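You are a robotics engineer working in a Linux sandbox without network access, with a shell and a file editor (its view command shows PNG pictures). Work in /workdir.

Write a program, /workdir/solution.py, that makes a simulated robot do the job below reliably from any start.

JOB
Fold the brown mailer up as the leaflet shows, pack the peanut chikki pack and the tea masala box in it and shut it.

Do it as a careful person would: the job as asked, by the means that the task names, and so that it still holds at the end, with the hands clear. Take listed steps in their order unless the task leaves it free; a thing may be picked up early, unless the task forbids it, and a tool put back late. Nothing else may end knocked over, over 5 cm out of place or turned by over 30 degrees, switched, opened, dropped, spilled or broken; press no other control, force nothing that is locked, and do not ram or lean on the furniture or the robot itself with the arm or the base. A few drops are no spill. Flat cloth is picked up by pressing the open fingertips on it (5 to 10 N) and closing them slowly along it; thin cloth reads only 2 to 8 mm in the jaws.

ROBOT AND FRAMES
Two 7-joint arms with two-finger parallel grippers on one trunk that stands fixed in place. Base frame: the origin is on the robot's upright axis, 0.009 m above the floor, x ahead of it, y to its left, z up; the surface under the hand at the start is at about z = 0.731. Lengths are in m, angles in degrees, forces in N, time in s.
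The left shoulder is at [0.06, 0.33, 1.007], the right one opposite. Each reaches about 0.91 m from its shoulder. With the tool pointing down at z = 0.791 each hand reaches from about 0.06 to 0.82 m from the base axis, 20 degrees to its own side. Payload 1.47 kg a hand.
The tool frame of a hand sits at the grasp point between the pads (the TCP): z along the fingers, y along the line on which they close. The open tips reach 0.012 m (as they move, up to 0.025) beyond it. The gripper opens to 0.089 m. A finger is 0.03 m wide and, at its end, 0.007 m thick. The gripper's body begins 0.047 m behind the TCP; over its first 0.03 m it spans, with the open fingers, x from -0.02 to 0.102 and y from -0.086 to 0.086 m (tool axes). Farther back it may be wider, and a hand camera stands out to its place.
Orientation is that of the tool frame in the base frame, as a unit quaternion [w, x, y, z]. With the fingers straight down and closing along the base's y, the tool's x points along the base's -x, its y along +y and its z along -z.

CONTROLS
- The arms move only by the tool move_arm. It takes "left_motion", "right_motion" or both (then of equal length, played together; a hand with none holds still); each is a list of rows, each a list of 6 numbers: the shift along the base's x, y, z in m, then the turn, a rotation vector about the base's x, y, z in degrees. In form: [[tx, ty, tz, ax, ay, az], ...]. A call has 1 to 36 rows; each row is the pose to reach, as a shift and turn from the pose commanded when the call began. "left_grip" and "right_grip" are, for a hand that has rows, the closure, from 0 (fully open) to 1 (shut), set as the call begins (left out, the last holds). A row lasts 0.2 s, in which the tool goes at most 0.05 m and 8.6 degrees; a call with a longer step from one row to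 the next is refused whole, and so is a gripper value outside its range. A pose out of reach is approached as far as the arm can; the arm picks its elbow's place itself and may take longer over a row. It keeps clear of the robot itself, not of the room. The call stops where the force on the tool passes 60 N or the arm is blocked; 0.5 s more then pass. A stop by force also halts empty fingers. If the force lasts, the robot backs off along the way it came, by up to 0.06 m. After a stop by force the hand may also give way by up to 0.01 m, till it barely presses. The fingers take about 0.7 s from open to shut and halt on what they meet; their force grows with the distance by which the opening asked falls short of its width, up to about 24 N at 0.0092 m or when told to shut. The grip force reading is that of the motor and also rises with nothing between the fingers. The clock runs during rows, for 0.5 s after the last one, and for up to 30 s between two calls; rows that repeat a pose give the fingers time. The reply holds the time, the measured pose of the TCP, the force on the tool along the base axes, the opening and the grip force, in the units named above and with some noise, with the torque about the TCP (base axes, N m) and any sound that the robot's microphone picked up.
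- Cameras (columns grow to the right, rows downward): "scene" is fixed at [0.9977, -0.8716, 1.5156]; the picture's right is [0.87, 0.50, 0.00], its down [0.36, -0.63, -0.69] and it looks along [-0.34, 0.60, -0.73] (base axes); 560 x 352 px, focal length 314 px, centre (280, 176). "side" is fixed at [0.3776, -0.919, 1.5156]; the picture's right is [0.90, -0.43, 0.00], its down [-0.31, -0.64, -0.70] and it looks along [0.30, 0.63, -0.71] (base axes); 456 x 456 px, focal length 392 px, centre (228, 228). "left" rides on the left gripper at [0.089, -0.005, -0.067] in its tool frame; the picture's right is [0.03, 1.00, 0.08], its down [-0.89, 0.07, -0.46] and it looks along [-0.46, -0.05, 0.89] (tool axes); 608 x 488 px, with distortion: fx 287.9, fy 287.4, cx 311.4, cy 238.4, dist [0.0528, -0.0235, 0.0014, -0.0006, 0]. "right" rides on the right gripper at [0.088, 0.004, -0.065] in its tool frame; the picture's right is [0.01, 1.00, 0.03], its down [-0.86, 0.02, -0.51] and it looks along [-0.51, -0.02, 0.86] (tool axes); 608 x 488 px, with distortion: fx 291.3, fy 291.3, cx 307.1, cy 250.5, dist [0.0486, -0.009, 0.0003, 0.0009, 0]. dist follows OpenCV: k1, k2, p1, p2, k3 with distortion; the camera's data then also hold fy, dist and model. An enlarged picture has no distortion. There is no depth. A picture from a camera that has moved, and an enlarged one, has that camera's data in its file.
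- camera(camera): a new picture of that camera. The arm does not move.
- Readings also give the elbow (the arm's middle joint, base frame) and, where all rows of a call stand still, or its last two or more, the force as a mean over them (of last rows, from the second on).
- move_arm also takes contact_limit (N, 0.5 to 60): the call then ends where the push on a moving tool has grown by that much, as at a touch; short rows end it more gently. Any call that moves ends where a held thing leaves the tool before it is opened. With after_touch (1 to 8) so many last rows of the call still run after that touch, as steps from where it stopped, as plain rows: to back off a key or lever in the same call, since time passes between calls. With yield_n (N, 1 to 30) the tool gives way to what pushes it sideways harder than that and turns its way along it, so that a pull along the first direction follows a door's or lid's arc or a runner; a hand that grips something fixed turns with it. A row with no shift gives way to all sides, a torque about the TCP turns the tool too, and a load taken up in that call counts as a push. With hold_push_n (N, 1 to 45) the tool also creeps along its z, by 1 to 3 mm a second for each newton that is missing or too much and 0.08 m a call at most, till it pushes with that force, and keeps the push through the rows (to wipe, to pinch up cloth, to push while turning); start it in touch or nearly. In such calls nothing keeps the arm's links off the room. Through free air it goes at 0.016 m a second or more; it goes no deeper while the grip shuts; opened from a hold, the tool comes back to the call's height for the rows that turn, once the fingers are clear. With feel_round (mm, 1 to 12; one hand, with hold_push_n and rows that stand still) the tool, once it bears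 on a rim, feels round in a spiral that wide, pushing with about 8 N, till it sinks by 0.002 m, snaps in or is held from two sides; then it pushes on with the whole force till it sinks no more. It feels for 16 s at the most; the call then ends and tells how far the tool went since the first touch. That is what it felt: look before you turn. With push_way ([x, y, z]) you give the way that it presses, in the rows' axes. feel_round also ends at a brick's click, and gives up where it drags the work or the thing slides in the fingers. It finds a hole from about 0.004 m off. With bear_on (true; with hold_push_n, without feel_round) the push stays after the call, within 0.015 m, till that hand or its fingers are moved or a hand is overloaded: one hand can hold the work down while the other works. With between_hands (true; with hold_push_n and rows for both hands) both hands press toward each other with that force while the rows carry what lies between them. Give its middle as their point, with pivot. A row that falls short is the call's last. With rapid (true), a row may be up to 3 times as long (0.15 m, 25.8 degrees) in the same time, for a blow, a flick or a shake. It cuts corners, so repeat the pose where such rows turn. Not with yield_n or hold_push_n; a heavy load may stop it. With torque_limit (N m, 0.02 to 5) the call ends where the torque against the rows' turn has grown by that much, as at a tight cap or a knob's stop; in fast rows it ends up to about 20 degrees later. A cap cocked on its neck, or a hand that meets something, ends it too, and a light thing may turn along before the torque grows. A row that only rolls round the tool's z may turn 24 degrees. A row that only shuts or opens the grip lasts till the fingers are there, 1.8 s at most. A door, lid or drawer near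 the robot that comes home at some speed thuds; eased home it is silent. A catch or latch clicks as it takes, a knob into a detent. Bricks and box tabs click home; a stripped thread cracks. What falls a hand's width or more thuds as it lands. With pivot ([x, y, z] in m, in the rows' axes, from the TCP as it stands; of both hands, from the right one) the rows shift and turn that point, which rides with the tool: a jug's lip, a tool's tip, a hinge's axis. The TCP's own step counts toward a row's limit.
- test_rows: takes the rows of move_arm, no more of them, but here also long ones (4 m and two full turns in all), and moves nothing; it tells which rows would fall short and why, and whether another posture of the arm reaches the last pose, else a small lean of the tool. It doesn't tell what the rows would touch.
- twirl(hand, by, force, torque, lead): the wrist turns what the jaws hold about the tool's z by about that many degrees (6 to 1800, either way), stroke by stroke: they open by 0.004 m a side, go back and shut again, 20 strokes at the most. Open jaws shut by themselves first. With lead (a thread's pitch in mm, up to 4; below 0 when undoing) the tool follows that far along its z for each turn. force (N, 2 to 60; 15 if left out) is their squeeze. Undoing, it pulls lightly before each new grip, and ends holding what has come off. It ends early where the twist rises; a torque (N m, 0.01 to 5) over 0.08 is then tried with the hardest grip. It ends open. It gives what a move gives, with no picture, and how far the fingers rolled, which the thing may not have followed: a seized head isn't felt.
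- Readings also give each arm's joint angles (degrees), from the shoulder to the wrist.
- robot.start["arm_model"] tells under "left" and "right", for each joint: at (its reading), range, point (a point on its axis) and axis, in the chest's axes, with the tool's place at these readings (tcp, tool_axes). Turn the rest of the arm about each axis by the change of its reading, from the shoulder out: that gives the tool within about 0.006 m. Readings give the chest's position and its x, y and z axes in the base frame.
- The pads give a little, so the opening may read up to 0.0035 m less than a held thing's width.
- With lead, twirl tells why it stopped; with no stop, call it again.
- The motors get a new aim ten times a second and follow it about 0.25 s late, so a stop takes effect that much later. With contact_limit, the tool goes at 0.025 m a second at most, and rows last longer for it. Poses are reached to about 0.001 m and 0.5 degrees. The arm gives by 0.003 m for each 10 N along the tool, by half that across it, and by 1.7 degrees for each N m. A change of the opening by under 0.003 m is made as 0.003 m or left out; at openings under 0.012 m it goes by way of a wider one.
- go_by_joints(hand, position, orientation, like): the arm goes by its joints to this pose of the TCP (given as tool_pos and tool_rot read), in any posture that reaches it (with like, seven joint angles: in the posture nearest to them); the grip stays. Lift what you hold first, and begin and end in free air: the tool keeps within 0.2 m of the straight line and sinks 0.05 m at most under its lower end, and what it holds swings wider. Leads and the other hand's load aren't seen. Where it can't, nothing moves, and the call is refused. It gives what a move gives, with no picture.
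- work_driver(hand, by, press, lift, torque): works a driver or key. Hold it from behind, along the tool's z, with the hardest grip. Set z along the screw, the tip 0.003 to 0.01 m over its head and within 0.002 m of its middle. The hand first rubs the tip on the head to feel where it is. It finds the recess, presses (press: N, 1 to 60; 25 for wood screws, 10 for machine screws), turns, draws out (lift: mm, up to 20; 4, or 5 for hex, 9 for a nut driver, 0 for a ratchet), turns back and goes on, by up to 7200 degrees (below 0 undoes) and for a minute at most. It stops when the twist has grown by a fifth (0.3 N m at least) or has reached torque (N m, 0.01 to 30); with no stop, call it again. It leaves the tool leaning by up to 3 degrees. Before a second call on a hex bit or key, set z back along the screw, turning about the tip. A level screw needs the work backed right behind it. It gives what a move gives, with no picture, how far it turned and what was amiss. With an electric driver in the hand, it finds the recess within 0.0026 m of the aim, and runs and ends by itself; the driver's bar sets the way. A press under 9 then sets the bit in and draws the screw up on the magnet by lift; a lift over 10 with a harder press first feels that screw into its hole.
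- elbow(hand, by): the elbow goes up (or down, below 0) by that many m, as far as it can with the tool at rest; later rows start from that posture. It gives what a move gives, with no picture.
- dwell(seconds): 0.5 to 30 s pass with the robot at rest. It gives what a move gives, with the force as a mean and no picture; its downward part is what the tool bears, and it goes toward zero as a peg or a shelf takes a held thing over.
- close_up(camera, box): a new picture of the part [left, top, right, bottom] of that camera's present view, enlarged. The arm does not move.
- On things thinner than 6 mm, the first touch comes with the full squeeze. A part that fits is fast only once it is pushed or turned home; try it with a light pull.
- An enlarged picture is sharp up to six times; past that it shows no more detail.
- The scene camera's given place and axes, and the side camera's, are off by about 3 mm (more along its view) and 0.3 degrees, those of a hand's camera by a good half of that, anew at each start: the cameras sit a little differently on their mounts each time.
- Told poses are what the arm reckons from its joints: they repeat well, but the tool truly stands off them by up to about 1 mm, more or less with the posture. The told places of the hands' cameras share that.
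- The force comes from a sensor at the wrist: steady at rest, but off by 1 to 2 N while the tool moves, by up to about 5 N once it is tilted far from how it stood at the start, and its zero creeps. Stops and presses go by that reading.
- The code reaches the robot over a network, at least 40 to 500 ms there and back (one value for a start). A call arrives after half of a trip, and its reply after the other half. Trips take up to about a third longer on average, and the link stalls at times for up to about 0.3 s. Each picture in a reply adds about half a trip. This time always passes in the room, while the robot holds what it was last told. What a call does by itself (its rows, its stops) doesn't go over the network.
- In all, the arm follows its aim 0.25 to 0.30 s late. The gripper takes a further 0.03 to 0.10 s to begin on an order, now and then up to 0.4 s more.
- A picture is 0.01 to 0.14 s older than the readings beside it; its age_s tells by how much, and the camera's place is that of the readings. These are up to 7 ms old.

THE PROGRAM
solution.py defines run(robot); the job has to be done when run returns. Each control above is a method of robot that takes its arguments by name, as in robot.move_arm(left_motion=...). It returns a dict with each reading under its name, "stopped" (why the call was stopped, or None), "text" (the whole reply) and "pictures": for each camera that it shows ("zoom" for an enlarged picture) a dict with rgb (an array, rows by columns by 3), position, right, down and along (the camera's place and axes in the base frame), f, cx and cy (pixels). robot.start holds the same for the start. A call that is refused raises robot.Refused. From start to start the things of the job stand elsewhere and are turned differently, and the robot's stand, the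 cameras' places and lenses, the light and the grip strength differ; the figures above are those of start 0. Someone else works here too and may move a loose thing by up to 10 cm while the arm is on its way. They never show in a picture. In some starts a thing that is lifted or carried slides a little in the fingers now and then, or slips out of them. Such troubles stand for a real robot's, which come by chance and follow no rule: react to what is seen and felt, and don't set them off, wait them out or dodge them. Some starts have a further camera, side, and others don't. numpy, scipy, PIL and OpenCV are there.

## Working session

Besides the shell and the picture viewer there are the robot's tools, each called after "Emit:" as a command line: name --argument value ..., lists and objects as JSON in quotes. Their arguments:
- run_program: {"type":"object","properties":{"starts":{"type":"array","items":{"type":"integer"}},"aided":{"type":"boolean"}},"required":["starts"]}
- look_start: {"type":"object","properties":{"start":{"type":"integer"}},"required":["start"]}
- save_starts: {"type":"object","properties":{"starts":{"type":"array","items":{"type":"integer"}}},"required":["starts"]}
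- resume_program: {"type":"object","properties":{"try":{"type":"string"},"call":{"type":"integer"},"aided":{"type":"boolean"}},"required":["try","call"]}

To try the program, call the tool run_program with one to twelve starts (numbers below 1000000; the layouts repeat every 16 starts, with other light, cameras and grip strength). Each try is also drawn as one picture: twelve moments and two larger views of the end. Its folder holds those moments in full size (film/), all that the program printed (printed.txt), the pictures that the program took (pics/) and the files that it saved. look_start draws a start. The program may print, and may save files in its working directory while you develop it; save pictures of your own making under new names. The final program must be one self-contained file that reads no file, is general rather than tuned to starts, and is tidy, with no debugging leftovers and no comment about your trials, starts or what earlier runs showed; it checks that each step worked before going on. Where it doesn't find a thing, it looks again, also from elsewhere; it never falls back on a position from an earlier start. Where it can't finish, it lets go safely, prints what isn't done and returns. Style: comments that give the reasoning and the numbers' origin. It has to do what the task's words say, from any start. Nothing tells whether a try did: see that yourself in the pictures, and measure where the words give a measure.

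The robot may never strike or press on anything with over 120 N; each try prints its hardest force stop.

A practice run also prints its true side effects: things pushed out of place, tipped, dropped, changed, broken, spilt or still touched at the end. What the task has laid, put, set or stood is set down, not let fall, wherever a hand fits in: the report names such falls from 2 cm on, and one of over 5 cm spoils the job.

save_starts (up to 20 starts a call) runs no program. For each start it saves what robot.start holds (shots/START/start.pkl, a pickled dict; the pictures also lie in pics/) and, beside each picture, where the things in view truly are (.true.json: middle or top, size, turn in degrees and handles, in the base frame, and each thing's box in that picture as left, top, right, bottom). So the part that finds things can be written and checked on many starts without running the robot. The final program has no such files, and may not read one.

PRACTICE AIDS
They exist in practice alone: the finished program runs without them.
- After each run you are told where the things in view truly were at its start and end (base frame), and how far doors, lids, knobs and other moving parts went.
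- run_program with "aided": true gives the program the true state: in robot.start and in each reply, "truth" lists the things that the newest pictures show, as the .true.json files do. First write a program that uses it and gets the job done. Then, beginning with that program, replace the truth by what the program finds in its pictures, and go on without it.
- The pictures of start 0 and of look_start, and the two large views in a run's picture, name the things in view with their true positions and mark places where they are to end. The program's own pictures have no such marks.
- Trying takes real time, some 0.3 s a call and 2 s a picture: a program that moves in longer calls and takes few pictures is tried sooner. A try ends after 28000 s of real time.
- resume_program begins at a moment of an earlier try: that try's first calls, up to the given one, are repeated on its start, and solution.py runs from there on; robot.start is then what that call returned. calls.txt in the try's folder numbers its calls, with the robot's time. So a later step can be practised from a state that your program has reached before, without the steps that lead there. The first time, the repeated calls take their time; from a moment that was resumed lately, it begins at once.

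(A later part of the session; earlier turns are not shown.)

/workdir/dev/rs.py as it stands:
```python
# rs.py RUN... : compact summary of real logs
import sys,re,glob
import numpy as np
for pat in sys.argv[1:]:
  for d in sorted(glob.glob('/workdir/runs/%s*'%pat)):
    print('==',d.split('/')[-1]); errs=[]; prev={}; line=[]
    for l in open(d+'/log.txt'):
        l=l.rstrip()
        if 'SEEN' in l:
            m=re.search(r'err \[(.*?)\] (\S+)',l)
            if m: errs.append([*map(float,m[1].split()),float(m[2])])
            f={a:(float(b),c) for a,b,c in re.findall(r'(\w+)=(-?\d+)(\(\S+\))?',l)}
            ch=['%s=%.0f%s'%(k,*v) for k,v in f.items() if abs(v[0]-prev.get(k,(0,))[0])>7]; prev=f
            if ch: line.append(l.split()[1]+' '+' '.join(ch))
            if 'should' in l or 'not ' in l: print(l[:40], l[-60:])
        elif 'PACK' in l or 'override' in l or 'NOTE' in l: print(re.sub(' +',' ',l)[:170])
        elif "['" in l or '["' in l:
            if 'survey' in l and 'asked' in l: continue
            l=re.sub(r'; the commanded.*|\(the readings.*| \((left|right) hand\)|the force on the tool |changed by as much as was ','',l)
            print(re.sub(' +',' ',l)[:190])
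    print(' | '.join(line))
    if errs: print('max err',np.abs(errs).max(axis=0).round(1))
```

Emit:
run_program --starts '[133,142,137,138,130,141]' --aided false

```text
start 133: the program ran to its end; ended at 1219 s after 557 calls; force stops 1, the hardest at 75 N; side effects: none; picture: runs/061_start133/film.png
truly, at the start (base frame, m): brown mailer middle [0.614, -0.014, 0.751], turned -115.0 degrees; peanut chikki pack middle [0.67, -0.243, 0.759], turned 74.0 degrees; brown mailer inside top [0.618, -0.015, 0.753], turned -115.0 degrees; tea masala box middle [0.552, 0.226, 0.76], turned 88.0 degrees; brown mailer left front ear middle [0.586, 0.125, 0.751], turned to -0.0 degrees (shut 90.0, open 0.0); brown mailer front wall middle [0.537, 0.022, 0.751], turned to 0.0 degrees (shut 90.0, open 0.0); brown mailer left outer wall middle [0.667, 0.099, 0.751], turned to -0.0 degrees (shut 90.0, open 0.0); brown mailer left wall top middle [0.682, 0.131, 0.751], turned to 0.0 degrees (shut 90.0, open 0.0); brown mailer right front ear middle [0.49, -0.081, 0.751], turned to -0.0 degrees (shut 90.0, open 0.0); brown mailer left inner wall middle [0.697, 0.162, 0.751], turned to 0.0 degrees (shut 90.0, open 0.0); brown mailer right outer wall middle [0.561, -0.127, 0.751], turned to -0.0 degrees (shut 90.0, open 0.0); brown mailer left back ear middle [0.739, 0.054, 0.751], turned to 0.0 degrees (shut 90.0, open 0.0); brown mailer back wall middle [0.692, -0.05, 0.751], turned to -0.0 degrees (shut 90.0, open 0.0)
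truly, at the end (base frame, m): brown mailer middle [0.601, -0.005, 0.751], turned -90.0 degrees; peanut chikki pack middle [0.611, 0.029, 0.762], turned -180.0 degrees; brown mailer inside top [0.605, -0.005, 0.753], turned -90.0 degrees; tea masala box middle [0.611, -0.039, 0.763], turned 0.0 degrees; brown mailer right wall top middle [0.601, -0.096, 0.814], turned to 90.8 degrees (shut 90.0, open 0.0); brown mailer left wall top middle [0.601, 0.085, 0.815], turned to 83.1 degrees (shut 90.0, open 0.0); brown mailer right front ear middle [0.57, -0.095, 0.782], turned to 89.5 degrees (shut 90.0, open 0.0); brown mailer right outer wall middle [0.601, -0.099, 0.783], turned to 89.6 degrees (shut 90.0, open 0.0); brown mailer right lid wing middle [0.602, -0.087, 0.789], turned to 90.1 degrees (shut 90.0, open 0.0); brown mailer right inner wall middle [0.601, -0.092, 0.783], turned to 88.5 degrees (shut 90.0, open 0.0); brown mailer left lid wing middle [0.602, 0.076, 0.789], turned to 91.0 degrees (shut 90.0, open 0.0); brown mailer left front ear middle [0.571, 0.085, 0.782], turned to 89.5 degrees (shut 90.0, open 0.0); brown mailer left outer wall middle [0.601, 0.088, 0.783], turned to 89.6 degrees (shut 90.0, open 0.0); brown mailer left inner wall middle [0.601, 0.081, 0.784], turned to 96.2 degrees (shut 90.0, open 0.0); brown mailer right back ear middle [0.63, -0.096, 0.781], turned to 89.5 degrees (shut 90.0, open 0.0); brown mailer lid middle [0.601, -0.005, 0.813], turned to 90.5 degrees (shut 90.0, open 0.0)
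truly, parts that move: brown mailer left front ear turns from 90 (shut) to 0 (open) degrees: -0 at the start, -0 to 163.1 on the way, 89.5 at the end; brown mailer front wall turns from 90 (shut) to 0 (open) degrees: 0 at the start, 0 to 128.9 on the way, 89.2 at the end; brown mailer left outer wall turns from 90 (shut) to 0 (open) degrees: -0 at the start, -0 to 102.5 on the way, 89.6 at the end; brown mailer left wall top turns from 90 (shut) to 0 (open) degrees: 0 at the start, 0 to 84.4 on the way, 83.1 at the end; brown mailer right front ear turns from 90 (shut) to 0 (open) degrees: -0 at the start, -0 to 156 on the way, 89.5 at the end; brown mailer left inner wall turns from 90 (shut) to 0 (open) degrees: 0 at the start, 0 to 109.5 on the way, 96.2 at the end; brown mailer right outer wall turns from 90 (shut) to 0 (open) degrees: -0 at the start, -0 to 90.4 on the way, 89.6 at the end; brown mailer left back ear turns from 90 (shut) to 0 (open) degrees: 0 at the start, 0 to 159.1 on the way, 89.5 at the end

start 142: the program ran to its end; ended at 1404 s after 583 calls; force stops 1, the hardest at 71 N; side effects: none; picture: runs/061_start142/film.png
truly, at the start (base frame, m): brown mailer middle [0.576, 0.008, 0.743], turned -89.0 degrees; peanut chikki pack middle [0.544, 0.288, 0.75], turned -70.0 degrees; brown mailer inside top [0.58, 0.008, 0.745], turned -89.0 degrees; tea masala box middle [0.619, -0.283, 0.751], turned -91.0 degrees; brown mailer left front ear middle [0.49, 0.12, 0.743], turned to -0.0 degrees (shut 90.0, open 0.0); brown mailer left inner wall middle [0.572, 0.202, 0.743], turned to 0.0 degrees (shut 90.0, open 0.0); brown mailer left wall top middle [0.572, 0.168, 0.743], turned to 0.0 degrees (shut 90.0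, open 0.0); brown mailer left outer wall middle [0.573, 0.133, 0.743], turned to -0.0 degrees (shut 90.0, open 0.0); brown mailer right front ear middle [0.495, -0.108, 0.743], turned to -0.0 degrees (shut 90.0, open 0.0); brown mailer front wall middle [0.491, 0.006, 0.743], turned to 0.0 degrees (shut 90.0, open 0.0); brown mailer right wall top middle [0.58, -0.152, 0.743], turned to 0.0 degrees (shut 90.0, open 0.0); brown mailer right inner wall middle [0.581, -0.186, 0.743], turned to 0.0 degrees (shut 90.0, open 0.0); brown mailer right outer wall middle [0.58, -0.117, 0.743], turned to -0.0 degrees (shut 90.0, open 0.0); brown mailer left back ear middle [0.658, 0.124, 0.743], turned to 0.0 degrees (shut 90.0, open 0.0); brown mailer right back ear middle [0.663, -0.103, 0.743], turned to 0.0 degrees (shut 90.0, open 0.0); brown mailer back wall middle [0.662, 0.01, 0.743], turned to -0.0 degrees (shut 90.0, open 0.0)
truly, at the end (base frame, m): brown mailer middle [0.58, -0.009, 0.743], turned -92.0 degrees; peanut chikki pack middle [0.588, -0.043, 0.753], turned 178.0 degrees; brown mailer inside top [0.584, -0.009, 0.745], turned -92.0 degrees; tea masala box middle [0.594, 0.026, 0.754], turned 0.0 degrees; brown mailer right wall top middle [0.577, -0.099, 0.807], turned to 86.4 degrees (shut 90.0, open 0.0); brown mailer left wall top middle [0.583, 0.082, 0.806], turned to 91.2 degrees (shut 90.0, open 0.0); brown mailer right front ear middle [0.546, -0.098, 0.774], turned to 89.5 degrees (shut 90.0, open 0.0); brown mailer right outer wall middle [0.577, -0.102, 0.775], turned to 89.6 degrees (shut 90.0, open 0.0); brown mailer right lid wing middle [0.578, -0.089, 0.782], turned to 93.0 degrees (shut 90.0, open 0.0); brown mailer right inner wall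 middle [0.577, -0.095, 0.776], turned to 93.0 degrees (shut 90.0, open 0.0); brown mailer left lid wing middle [0.583, 0.072, 0.782], turned to 92.2 degrees (shut 90.0, open 0.0); brown mailer left front ear middle [0.552, 0.082, 0.774], turned to 89.5 degrees (shut 90.0, open 0.0); brown mailer right back ear middle [0.606, -0.1, 0.773], turned to 89.5 degrees (shut 90.0, open 0.0); brown mailer left outer wall middle [0.583, 0.085, 0.775], turned to 89.6 degrees (shut 90.0, open 0.0); brown mailer left inner wall middle [0.583, 0.078, 0.775], turned to 88.1 degrees (shut 90.0, open 0.0); brown mailer lid middle [0.58, -0.009, 0.806], turned to 89.6 degrees (shut 90.0, open 0.0)
truly, parts that move: brown mailer left front ear turns from 90 (shut) to 0 (open) degrees: -0 at the start, -0 to 155.3 on the way, 89.5 at the end; brown mailer left inner wall turns from 90 (shut) to 0 (open) degrees: 0 at the start, 0 to 107.3 on the way, 88.1 at the end; brown mailer left wall top turns from 90 (shut) to 0 (open) degrees: 0 at the start, 0 to 99.1 on the way, 91.2 at the end; brown mailer left outer wall turns from 90 (shut) to 0 (open) degrees: -0 at the start, -0 to 90.4 on the way, 89.6 at the end; brown mailer right front ear turns from 90 (shut) to 0 (open) degrees: -0 at the start, -0 to 162.3 on the way, 89.5 at the end; brown mailer front wall turns from 90 (shut) to 0 (open) degrees: 0 at the start, 0 to 130.7 on the way, 89.2 at the end; brown mailer right wall top turns from 90 (shut) to 0 (open) degrees: 0 at the start, 0 to 86.7 on the way, 86.4 at the end; brown mailer right inner wall turns from 90 (shut) to 0 (open) degrees: 0 at the start, 0 to 111.3 on the way, 93 at the end
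Trying the peanut chikki pack again: the peanut chikki pack was not felt.

start 137: the program ran to its end; ended at 1296 s after 566 calls; force stops 0; side effects: none; picture: runs/061_start137/film.png
truly, at the start (base frame, m): brown mailer middle [0.563, -0.044, 0.748], turned -97.0 degrees; peanut chikki pack middle [0.698, -0.33, 0.756], turned -126.0 degrees; brown mailer inside top [0.567, -0.044, 0.75], turned -97.0 degrees; tea masala box middle [0.592, 0.289, 0.756], turned -89.0 degrees; brown mailer right inner wall middle [0.54, -0.237, 0.748], turned to 0.0 degrees (shut 90.0, open 0.0); brown mailer right wall top middle [0.544, -0.203, 0.748], turned to 0.0 degrees (shut 90.0, open 0.0); brown mailer right outer wall middle [0.548, -0.168, 0.748], turned to -0.0 degrees (shut 90.0, open 0.0); brown mailer right front ear middle [0.466, -0.147, 0.748], turned to -0.0 degrees (shut 90.0, open 0.0); brown mailer right back ear middle [0.633, -0.167, 0.748], turned to 0.0 degrees (shut 90.0, open 0.0); brown mailer right lid wing middle [0.719, -0.169, 0.748], turned to 0.0 degrees (shut 90.0, open 0.0); brown mailer front wall middle [0.479, -0.034, 0.748], turned to -0.0 degrees (shut 90.0, open 0.0); brown mailer back wall middle [0.648, -0.054, 0.748], turned to -0.0 degrees (shut 90.0, open 0.0); brown mailer lid middle [0.732, -0.064, 0.748], turned to -0.0 degrees (shut 90.0, open 0.0); brown mailer left front ear middle [0.493, 0.079, 0.748], turned to -0.0 degrees (shut 90.0, open 0.0); brown mailer tuck flap middle [0.811, -0.074, 0.748], turned to -0.0 degrees (shut 90.0, open 0.0); brown mailer left outer wall middle [0.578, 0.08, 0.748], turned to -0.0 degrees (shut 90.0, open 0.0)
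truly, at the end (base frame, m): brown mailer middle [0.572, -0.023, 0.748], turned -83.0 degrees; peanut chikki pack middle [0.572, 0.012, 0.759], turned 8.0 degrees; brown mailer inside top [0.576, -0.023, 0.75], turned -83.0 degrees; tea masala box middle [0.587, -0.056, 0.759], turned -174.0 degrees; brown mailer left wall top middle [0.561, 0.066, 0.812], turned to 81.9 degrees (shut 90.0, open 0.0); brown mailer left front ear middle [0.531, 0.062, 0.779], turned to 89.5 degrees (shut 90.0, open 0.0); brown mailer right wall top middle [0.584, -0.113, 0.811], turned to 92.1 degrees (shut 90.0, open 0.0); brown mailer left outer wall middle [0.56, 0.07, 0.78], turned to 89.6 degrees (shut 90.0, open 0.0); brown mailer left lid wing middle [0.563, 0.058, 0.787], turned to 91.5 degrees (shut 90.0, open 0.0); brown mailer left inner wall middle [0.561, 0.063, 0.781], turned to 97.3 degrees (shut 90.0, open 0.0); brown mailer right lid wing middle [0.583, -0.104, 0.787], turned to 90.2 degrees (shut 90.0, open 0.0); brown mailer right front ear middle [0.553, -0.116, 0.779], turned to 89.5 degrees (shut 90.0, open 0.0); brown mailer left back ear middle [0.59, 0.07, 0.778], turned to 89.5 degrees (shut 90.0, open 0.0); brown mailer right outer wall middle [0.584, -0.116, 0.78], turned to 89.6 degrees (shut 90.0, open 0.0); brown mailer lid middle [0.573, -0.023, 0.81], turned to 90.2 degrees (shut 90.0, open 0.0); brown mailer right inner wall middle [0.583, -0.109, 0.78], turned to 87.3 degrees (shut 90.0, open 0.0)
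truly, parts that move: brown mailer right inner wall turns from 90 (shut) to 0 (open) degrees: 0 at the start, 0 to 108.2 on the way, 87.3 at the end; brown mailer right wall top turns from 90 (shut) to 0 (open) degrees: 0 at the start, 0 to 99.3 on the way, 92.1 at the end; brown mailer right outer wall turns from 90 (shut) to 0 (open) degrees: -0 at the start, -0 to 90.4 on the way, 89.6 at the end; brown mailer right front ear turns from 90 (shut) to 0 (open) degrees: -0 at the start, -0 to 157.5 on the way, 89.5 at the end; brown mailer right back ear turns from 90 (shut) to 0 (open) degrees: 0 at the start, 0 to 155.5 on the way, 89.5 at the end; brown mailer right lid wing turns from 90 (shut) to 0 (open) degrees: 0 at the start, -21.5 to 155.9 on the way, 90.2 at the end; brown mailer front wall turns from 90 (shut) to 0 (open) degrees: -0 at the start, -0 to 128.4 on the way, 89.2 at the end; brown mailer back wall turns from 90 (shut) to 0 (open) degrees: -0 at the start, -0 to 130.9 on the way, 91.1 at the end

start 138: the program ran to its end; ended at 1164 s after 532 calls; force stops 0; side effects: none; picture: runs/061_start138/film.png
truly, at the start (base frame, m): brown mailer middle [0.595, 0.019, 0.742], turned -90.0 degrees; peanut chikki pack middle [0.676, 0.361, 0.749], turned -72.0 degrees; brown mailer inside top [0.599, 0.019, 0.744], turned -90.0 degrees; tea masala box middle [0.723, -0.296, 0.75], turned -81.0 degrees; brown mailer left front ear middle [0.511, 0.132, 0.742], turned to -0.0 degrees (shut 90.0, open 0.0); brown mailer left inner wall middle [0.595, 0.213, 0.742], turned to 0.0 degrees (shut 90.0, open 0.0); brown mailer left wall top middle [0.595, 0.178, 0.742], turned to 0.0 degrees (shut 90.0, open 0.0); brown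 mailer left outer wall middle [0.595, 0.144, 0.742], turned to -0.0 degrees (shut 90.0, open 0.0); brown mailer front wall middle [0.51, 0.019, 0.742], turned to -0.0 degrees (shut 90.0, open 0.0); brown mailer left back ear middle [0.679, 0.132, 0.742], turned to 0.0 degrees (shut 90.0, open 0.0); steel tumbler middle [0.628, 0.526, 0.793], turned 88.0 degrees; steel water bottle middle [0.772, -0.451, 0.854], turned -118.0 degrees
truly, at the end (base frame, m): brown mailer middle [0.585, 0.008, 0.742], turned -94.0 degrees; peanut chikki pack middle [0.586, -0.026, 0.752], turned 175.0 degrees; brown mailer inside top [0.589, 0.008, 0.744], turned -94.0 degrees; tea masala box middle [0.599, 0.04, 0.753], turned -4.0 degrees; brown mailer right wall top middle [0.578, -0.081, 0.805], turned to 89.6 degrees (shut 90.0, open 0.0); brown mailer left wall top middle [0.592, 0.098, 0.805], turned to 90.1 degrees (shut 90.0, open 0.0); brown mailer right front ear middle [0.547, -0.079, 0.773], turned to 89.5 degrees (shut 90.0, open 0.0); brown mailer right outer wall middle [0.577, -0.085, 0.774], turned to 89.6 degrees (shut 90.0, open 0.0); brown mailer right lid wing middle [0.579, -0.073, 0.781], turned to 91.3 degrees (shut 90.0, open 0.0); brown mailer right inner wall middle [0.578, -0.078, 0.774], turned to 89.7 degrees (shut 90.0, open 0.0); brown mailer left lid wing middle [0.592, 0.09, 0.781], turned to 91.6 degrees (shut 90.0, open 0.0); brown mailer left front ear middle [0.561, 0.101, 0.773], turned to 89.5 degrees (shut 90.0, open 0.0); brown mailer left outer wall middle [0.592, 0.102, 0.774], turned to 89.6 degrees (shut 90.0, open 0.0); brown mailer left inner wall middle [0.591, 0.095, 0.774], turned to 89.3 degrees (shut 90.0, open 0.0); brown mailer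 right back ear middle [0.607, -0.084, 0.772], turned to 89.5 degrees (shut 90.0, open 0.0); brown mailer lid middle [0.585, 0.008, 0.804], turned to 90.2 degrees (shut 90.0, open 0.0)
truly, parts that move: brown mailer left front ear turns from 90 (shut) to 0 (open) degrees: -0 at the start, -0 to 156.8 on the way, 89.5 at the end; brown mailer left inner wall turns from 90 (shut) to 0 (open) degrees: 0 at the start, 0 to 109 on the way, 89.3 at the end; brown mailer left wall top turns from 90 (shut) to 0 (open) degrees: 0 at the start, 0 to 99.1 on the way, 90.1 at the end; brown mailer left outer wall turns from 90 (shut) to 0 (open) degrees: -0 at the start, -0 to 90.4 on the way, 89.6 at the end; brown mailer front wall turns from 90 (shut) to 0 (open) degrees: -0 at the start, -0 to 131.1 on the way, 89.2 at the end; brown mailer left back ear turns from 90 (shut) to 0 (open) degrees: 0 at the start, 0 to 156 on the way, 89.5 at the end; brown mailer right inner wall turns from 90 (shut) to 0 (open) degrees: 0 at the start, 0 to 108.3 on the way, 89.7 at the end; brown mailer right front ear turns from 90 (shut) to 0 (open) degrees: -0 at the start, -0 to 161.7 on the way, 89.5 at the end

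start 130: the program ran to its end; ended at 324 s after 159 calls; force stops 0; side effects: none; picture: runs/061_start130/film.png
truly, at the start (base frame, m): brown mailer middle [0.557, 0.119, 0.751], turned -94.0 degrees; peanut chikki pack middle [0.634, -0.141, 0.759], turned -95.0 degrees; brown mailer inside top [0.561, 0.119, 0.753], turned -94.0 degrees; tea masala box middle [0.699, 0.386, 0.76], turned -72.0 degrees; brown mailer right front ear middle [0.464, 0.012, 0.751], turned to -0.0 degrees (shut 90.0, open 0.0); brown mailer right wall top middle [0.545, -0.04, 0.751], turned to 0.0 degrees (shut 90.0, open 0.0); brown mailer right inner wall middle [0.542, -0.074, 0.751], turned to 0.0 degrees (shut 90.0, open 0.0); brown mailer right outer wall middle [0.547, -0.005, 0.751], turned to -0.0 degrees (shut 90.0, open 0.0); brown mailer front wall middle [0.472, 0.126, 0.751], turned to -0.0 degrees (shut 90.0, open 0.0); brown mailer right back ear middle [0.632, 0.0, 0.751], turned to 0.0 degrees (shut 90.0, open 0.0); brown mailer back wall middle [0.642, 0.113, 0.751], turned to -0.0 degrees (shut 90.0, open 0.0); brown mailer right lid wing middle [0.718, 0.002, 0.751], turned to 0.0 degrees (shut 90.0, open 0.0); brown mailer left front ear middle [0.481, 0.239, 0.751], turned to -0.0 degrees (shut 90.0, open 0.0); brown mailer lid middle [0.726, 0.107, 0.751], turned to -0.0 degrees (shut 90.0, open 0.0); brown mailer left outer wall middle [0.566, 0.244, 0.751], turned to -0.0 degrees (shut 90.0, open 0.0); brown mailer left back ear middle [0.649, 0.226, 0.751], turned to 0.0 degrees (shut 90.0, open 0.0)
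truly, at the end (base frame, m): brown mailer middle [0.557, 0.119, 0.751], turned -94.0 degrees; peanut chikki pack middle [0.638, -0.181, 0.759], turned -96.0 degrees; brown mailer inside top [0.56, 0.119, 0.753], turned -94.0 degrees; tea masala box middle [0.699, 0.386, 0.76], turned -72.0 degrees; brown mailer right wall top middle [0.545, -0.04, 0.751], turned to -0.0 degrees (shut 90.0, open 0.0); brown mailer right outer wall middle [0.547, -0.005, 0.751], turned to 0.0 degrees (shut 90.0, open 0.0); brown mailer right front ear middle [0.464, 0.012, 0.751], turned to 0.0 degrees (shut 90.0, open 0.0); brown mailer right inner wall middle [0.542, -0.074, 0.751], turned to -0.0 degrees (shut 90.0, open 0.0); brown mailer right back ear middle [0.632, 0.0, 0.751], turned to 0.0 degrees (shut 90.0, open 0.0); brown mailer left inner wall middle [0.571, 0.313, 0.751], turned to -0.0 degrees (shut 90.0, open 0.0); brown mailer left front ear middle [0.481, 0.239, 0.751], turned to 0.0 degrees (shut 90.0, open 0.0); brown mailer front wall middle [0.472, 0.125, 0.751], turned to 0.0 degrees (shut 90.0, open 0.0); brown mailer left wall top middle [0.568, 0.279, 0.751], turned to -0.0 degrees (shut 90.0, open 0.0); brown mailer left outer wall middle [0.566, 0.244, 0.751], turned to 0.0 degrees (shut 90.0, open 0.0); brown mailer back wall middle [0.642, 0.113, 0.751], turned to 0.0 degrees (shut 90.0, open 0.0); brown mailer right lid wing middle [0.718, 0.002, 0.751], turned to 0.0 degrees (shut 90.0, open 0.0)
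truly, parts that move: brown mailer right front ear turns from 90 (shut) to 0 (open) degrees: -0 at the start, -0 to -0 on the way, 0 at the end; brown mailer right wall top turns from 90 (shut) to 0 (open) degrees: 0 at the start, 0 to 0 on the way, -0 at the end; brown mailer right inner wall turns from 90 (shut) to 0 (open) degrees: 0 at the start, 0 to 0 on the way, -0 at the end; brown mailer right outer wall turns from 90 (shut) to 0 (open) degrees: -0 at the start, -0 to -0 on the way, 0 at the end; brown mailer front wall turns from 90 (shut) to 0 (open) degrees: -0 at the start, -0 to -0 on the way, 0 at the end; brown mailer right back ear turns from 90 (shut) to 0 (open) degrees: 0 at the start, 0 to 0 on the way, 0 at the end; brown mailer back wall turns from 90 (shut) to 0 (open) degrees: -0 at the start, -0 to -0 on the way, 0 at the end; brown mailer right lid wing turns from 90 (shut) to 0 (open) degrees: 0 at the start, 0 to 0 on the way, 0 at the end
Stopped, as the peanut chikki pack could not be brought to its place. Not done: folding the mailer up, packing it, shutting it.

start 141: the program ran to its end; ended at 1184 s after 529 calls; force stops 0; side effects: none; picture: runs/061_start141/film.png
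truly, at the start (base frame, m): brown mailer middle [0.589, -0.074, 0.739], turned -73.0 degrees; peanut chikki pack middle [0.679, 0.268, 0.746], turned -116.0 degrees; brown mailer inside top [0.593, -0.073, 0.74], turned -73.0 degrees; tea masala box middle [0.689, -0.37, 0.748], turned -66.0 degrees; rice tin middle [0.647, 0.491, 0.794], turned 103.0 degrees; cleaner bottle middle [0.802, 0.41, 0.863], turned -23.0 degrees; dish gel refill middle [0.708, -0.579, 0.851], turned -174.0 degrees
truly, at the end (base frame, m): brown mailer middle [0.588, -0.057, 0.739], turned -90.0 degrees; peanut chikki pack middle [0.596, -0.091, 0.749], turned 180.0 degrees; brown mailer inside top [0.592, -0.057, 0.74], turned -90.0 degrees; tea masala box middle [0.596, -0.023, 0.751], turned 0.0 degrees; brown mailer right wall top middle [0.588, -0.147, 0.802], turned to 87.3 degrees (shut 90.0, open 0.0); brown mailer left wall top middle [0.588, 0.033, 0.802], turned to 91.1 degrees (shut 90.0, open 0.0); brown mailer right front ear middle [0.557, -0.147, 0.769], turned to 89.5 degrees (shut 90.0, open 0.0); brown mailer right outer wall middle [0.588, -0.15, 0.771], turned to 89.6 degrees (shut 90.0, open 0.0); brown mailer right lid wing middle [0.588, -0.138, 0.778], turned to 91.6 degrees (shut 90.0, open 0.0); brown mailer right inner wall middle [0.588, -0.143, 0.771], turned to 92.0 degrees (shut 90.0, open 0.0); brown mailer left lid wing middle [0.588, 0.025, 0.778], turned to 90.9 degrees (shut 90.0, open 0.0); brown mailer left front ear middle [0.557, 0.033, 0.769], turned to 89.5 degrees (shut 90.0, open 0.0); brown mailer left outer wall middle [0.588, 0.037, 0.771], turned to 89.6 degrees (shut 90.0, open 0.0); brown mailer right back ear middle [0.617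, -0.147, 0.769], turned to 89.5 degrees (shut 90.0, open 0.0); brown mailer left inner wall middle [0.588, 0.03, 0.771], turned to 88.2 degrees (shut 90.0, open 0.0); brown mailer lid middle [0.588, -0.057, 0.801], turned to 90.0 degrees (shut 90.0, open 0.0)
truly, parts that move: brown mailer right front ear turns from 90 (shut) to 0 (open) degrees: -0 at the start, -0 to 162 on the way, 89.5 at the end; brown mailer front wall turns from 90 (shut) to 0 (open) degrees: -0 at the start, -0 to 132.3 on the way, 89.2 at the end; brown mailer right outer wall turns from 90 (shut) to 0 (open) degrees: -0 at the start, -0 to 102.8 on the way, 89.6 at the end; brown mailer right wall top turns from 90 (shut) to 0 (open) degrees: 0 at the start, 0 to 88.4 on the way, 87.3 at the end; brown mailer right inner wall turns from 90 (shut) to 0 (open) degrees: 0 at the start, 0 to 109.9 on the way, 92 at the end; brown mailer left front ear turns from 90 (shut) to 0 (open) degrees: -0 at the start, -0 to 156.5 on the way, 89.5 at the end; brown mailer right back ear turns from 90 (shut) to 0 (open) degrees: 0 at the start, 0 to 157.9 on the way, 89.5 at the end; brown mailer left inner wall turns from 90 (shut) to 0 (open) degrees: 0 at the start, 0 to 107.9 on the way, 88.2 at the end
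```

```bash
cd /workdir; python3 dev/rs.py 061 | grep -v "PACK\|asked\|held thing" | grep -v "^#.*|.*|" | cut -c1-170; cat runs/061_*/printed.txt
```

```text
== 061_start130
 NOTE Stopped, as the peanut chikki pack could not be brought to its place. Not done: folding the mailer up, packing it, shutting it.

== 061_start133
 NOTE #345 'stopped in row 2 (left hand): the force on the tool passed ['stopped in row 2 (left hand): the force on the tool passed its limit at 75 N (the readings are fr
#412 bear r [-1.2 90.3 45.5] F [ 1.3 -0.2 23.9] o9.7 ['heard: click, click']
== 061_start137
#119 swing_to enter<pressing l [-130.3 259.3 230. ] F [ 1.9 -0.9 1.3] o0.0 ['poor reach 5 [-28. -20. 38. 131. 14. 66. 99.]']
#351 bear l [-5.3 90.6 37.8] F [ 0.4 -1.6 21.8] o16.4 ['heard: click, click']
#422 press_home<roll_in r [-0.6 89.9 45.2] F [ 3.5 0.2 19.9] o9.5 ['heard: click, click']
== 061_start138
#311 roll_in<lock_wall r [-1.3 77.7 47.2] F [-0.2 5.8 5.1] o31.5 ['NOTE gap 83']
#312 roll_in<lock_wall r [-2.2 79.9 42.2] F [-0.9 4.8 3.5] o26.2 ['NOTE gap 89']
#314 bear l [-8.8 90.8 33.3] F [-0.4 -0. 31.2] o2.7 ['NOTE gap 96']
#315 roll_in<lock_wall r [-2.8 81.7 40.4] F [-0.9 -0.7 1.9] o21.7 ['NOTE gap 96']
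#316 roll_in<lock_wall r [-3.7 88.6 42.5] F [-1.3 -3.4 -1.2] o9.1 ['NOTE gap 111']
#319 press_home<roll_in r [-4.6 89.3 38.5] F [ 3.5 -2.2 22.2] o9.5 ['heard: click, click']
#320 let_up r [-3.9 88.5 39. ] F [-0.7 2.1 1.3] o9.5 ['NOTE gap 111']
#321 press_home<roll_in r [-4.3 89.5 39.5] F [ 0.6 -0.5 1. ] o16.3 ['NOTE gap 112']
#324 let_up r [-2.8 87.9 38. ] F [-1.7 2.1 2.2] o16.3 ['NOTE gap 110']
#325 roll_in<lock_wall r [-2.2 87.7 37.9] F [-1.9 0.8 2.1] o24.3 ['NOTE gap 111']
#389 press_home<roll_in l [-2.7 89.3 39.9] F [ 1.1 -0.2 17.2] o9.5 ['heard: click, click']
== 061_start141
#130 swing_to enter<prise l [-129.9 260. 230.4] F [-1.9 1. -1.2] o88.8 ['poor reach 12 [ 55. -14. -33. 129. -9. 63. 118.]']
#299 swing_to enter<roll_in r [-129.9 259.9 229.5] F [-0.3 0.5 0. ] o88.8 ['poor reach 9 [ 36. -17. -32. 131. -10. 63. 27.]']
#315 press_home<roll_in r [-2.9 89.9 38.5] F [ 3.2 -0.7 24.8] o9.6 ['heard: click, click']
#369 swing_to enter<roll_in l [-130.2 260.5 229.5] F [-0.2 0.3 -0.2] o88.8 ['poor reach 10 [ 45. -12. -25. 129. -6. 63. 42.]']
#386 press_home<roll_in l [-1.2 89.7 42.1] F [-0.1 0. 22.5] o9.6 ['heard: click, click']
== 061_start142
 NOTE Trying the peanut chikki pack again: the peanut chikki pack was not felt.
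#120 swing_to enter<pressing r [-130.2 260. 229.8] F [0.6 0. 0.8] o0.0 ['poor reach 8 [ 74. -30. -55. 131. -26. 69. 128.]']
#139 swing_to enter<pressing r [-129.9 259.8 230.5] F [0.6 0.2 0.8] o0.0 ['poor reach 10 [ 74. -30. -55. 131. -26. 69. 128.]']
#359 roll_in<lock_wall r [-1.4 78.4 46.3] F [0.8 6.2 4.9] o31.9 ['NOTE gap 86']
#360 roll_in<lock_wall r [-0.5 81.2 44.8] F [0.2 6.4 7.2] o25.3 ['NOTE gap 92']
#361 roll_in<lock_wall r [-1.8 83.3 40.4] F [0.1 4.7 3.2] o20.0 ['NOTE gap 97']
#362 roll_in<lock_wall r [-3. 89.8 43.4] F [-0.8 -1.2 -2.9] o9.7 ['NOTE gap 110']
#363 bear r [-2.8 90.5 40.2] F [ 2.5 -0.2 15.9] o9.2 ['NOTE gap 112']
#364 bear r [-2.8 90.5 39.8] F [-2.4 0.4 28. ] o9.7 ['NOTE gap 111']
#365 press_home<roll_in r [-2.4 90.6 39.4] F [-3.6 1.7 27.3] o9.7 ['NOTE gap 111']
#368 bear r [-2.5 90.9 38.2] F [-2.4 -0.5 29. ] o9.7 ['heard: click, click']
 NOTE #369 'stopped in row 3 (right hand): the force on the tool passed ['stopped in row 3 (right hand): the force on the tool passed its limit at 71 N (the readings are 
#439 press_home<roll_in l [-0.3 91. 43.7] F [ 3.3 -1.7 22.9] o9.7 ['heard: click, click']
Stopped, as the peanut chikki pack could not be brought to its place. Not done: folding the mailer up, packing it, shutting it.
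Trying the peanut chikki pack again: the peanut chikki pack was not felt.
```

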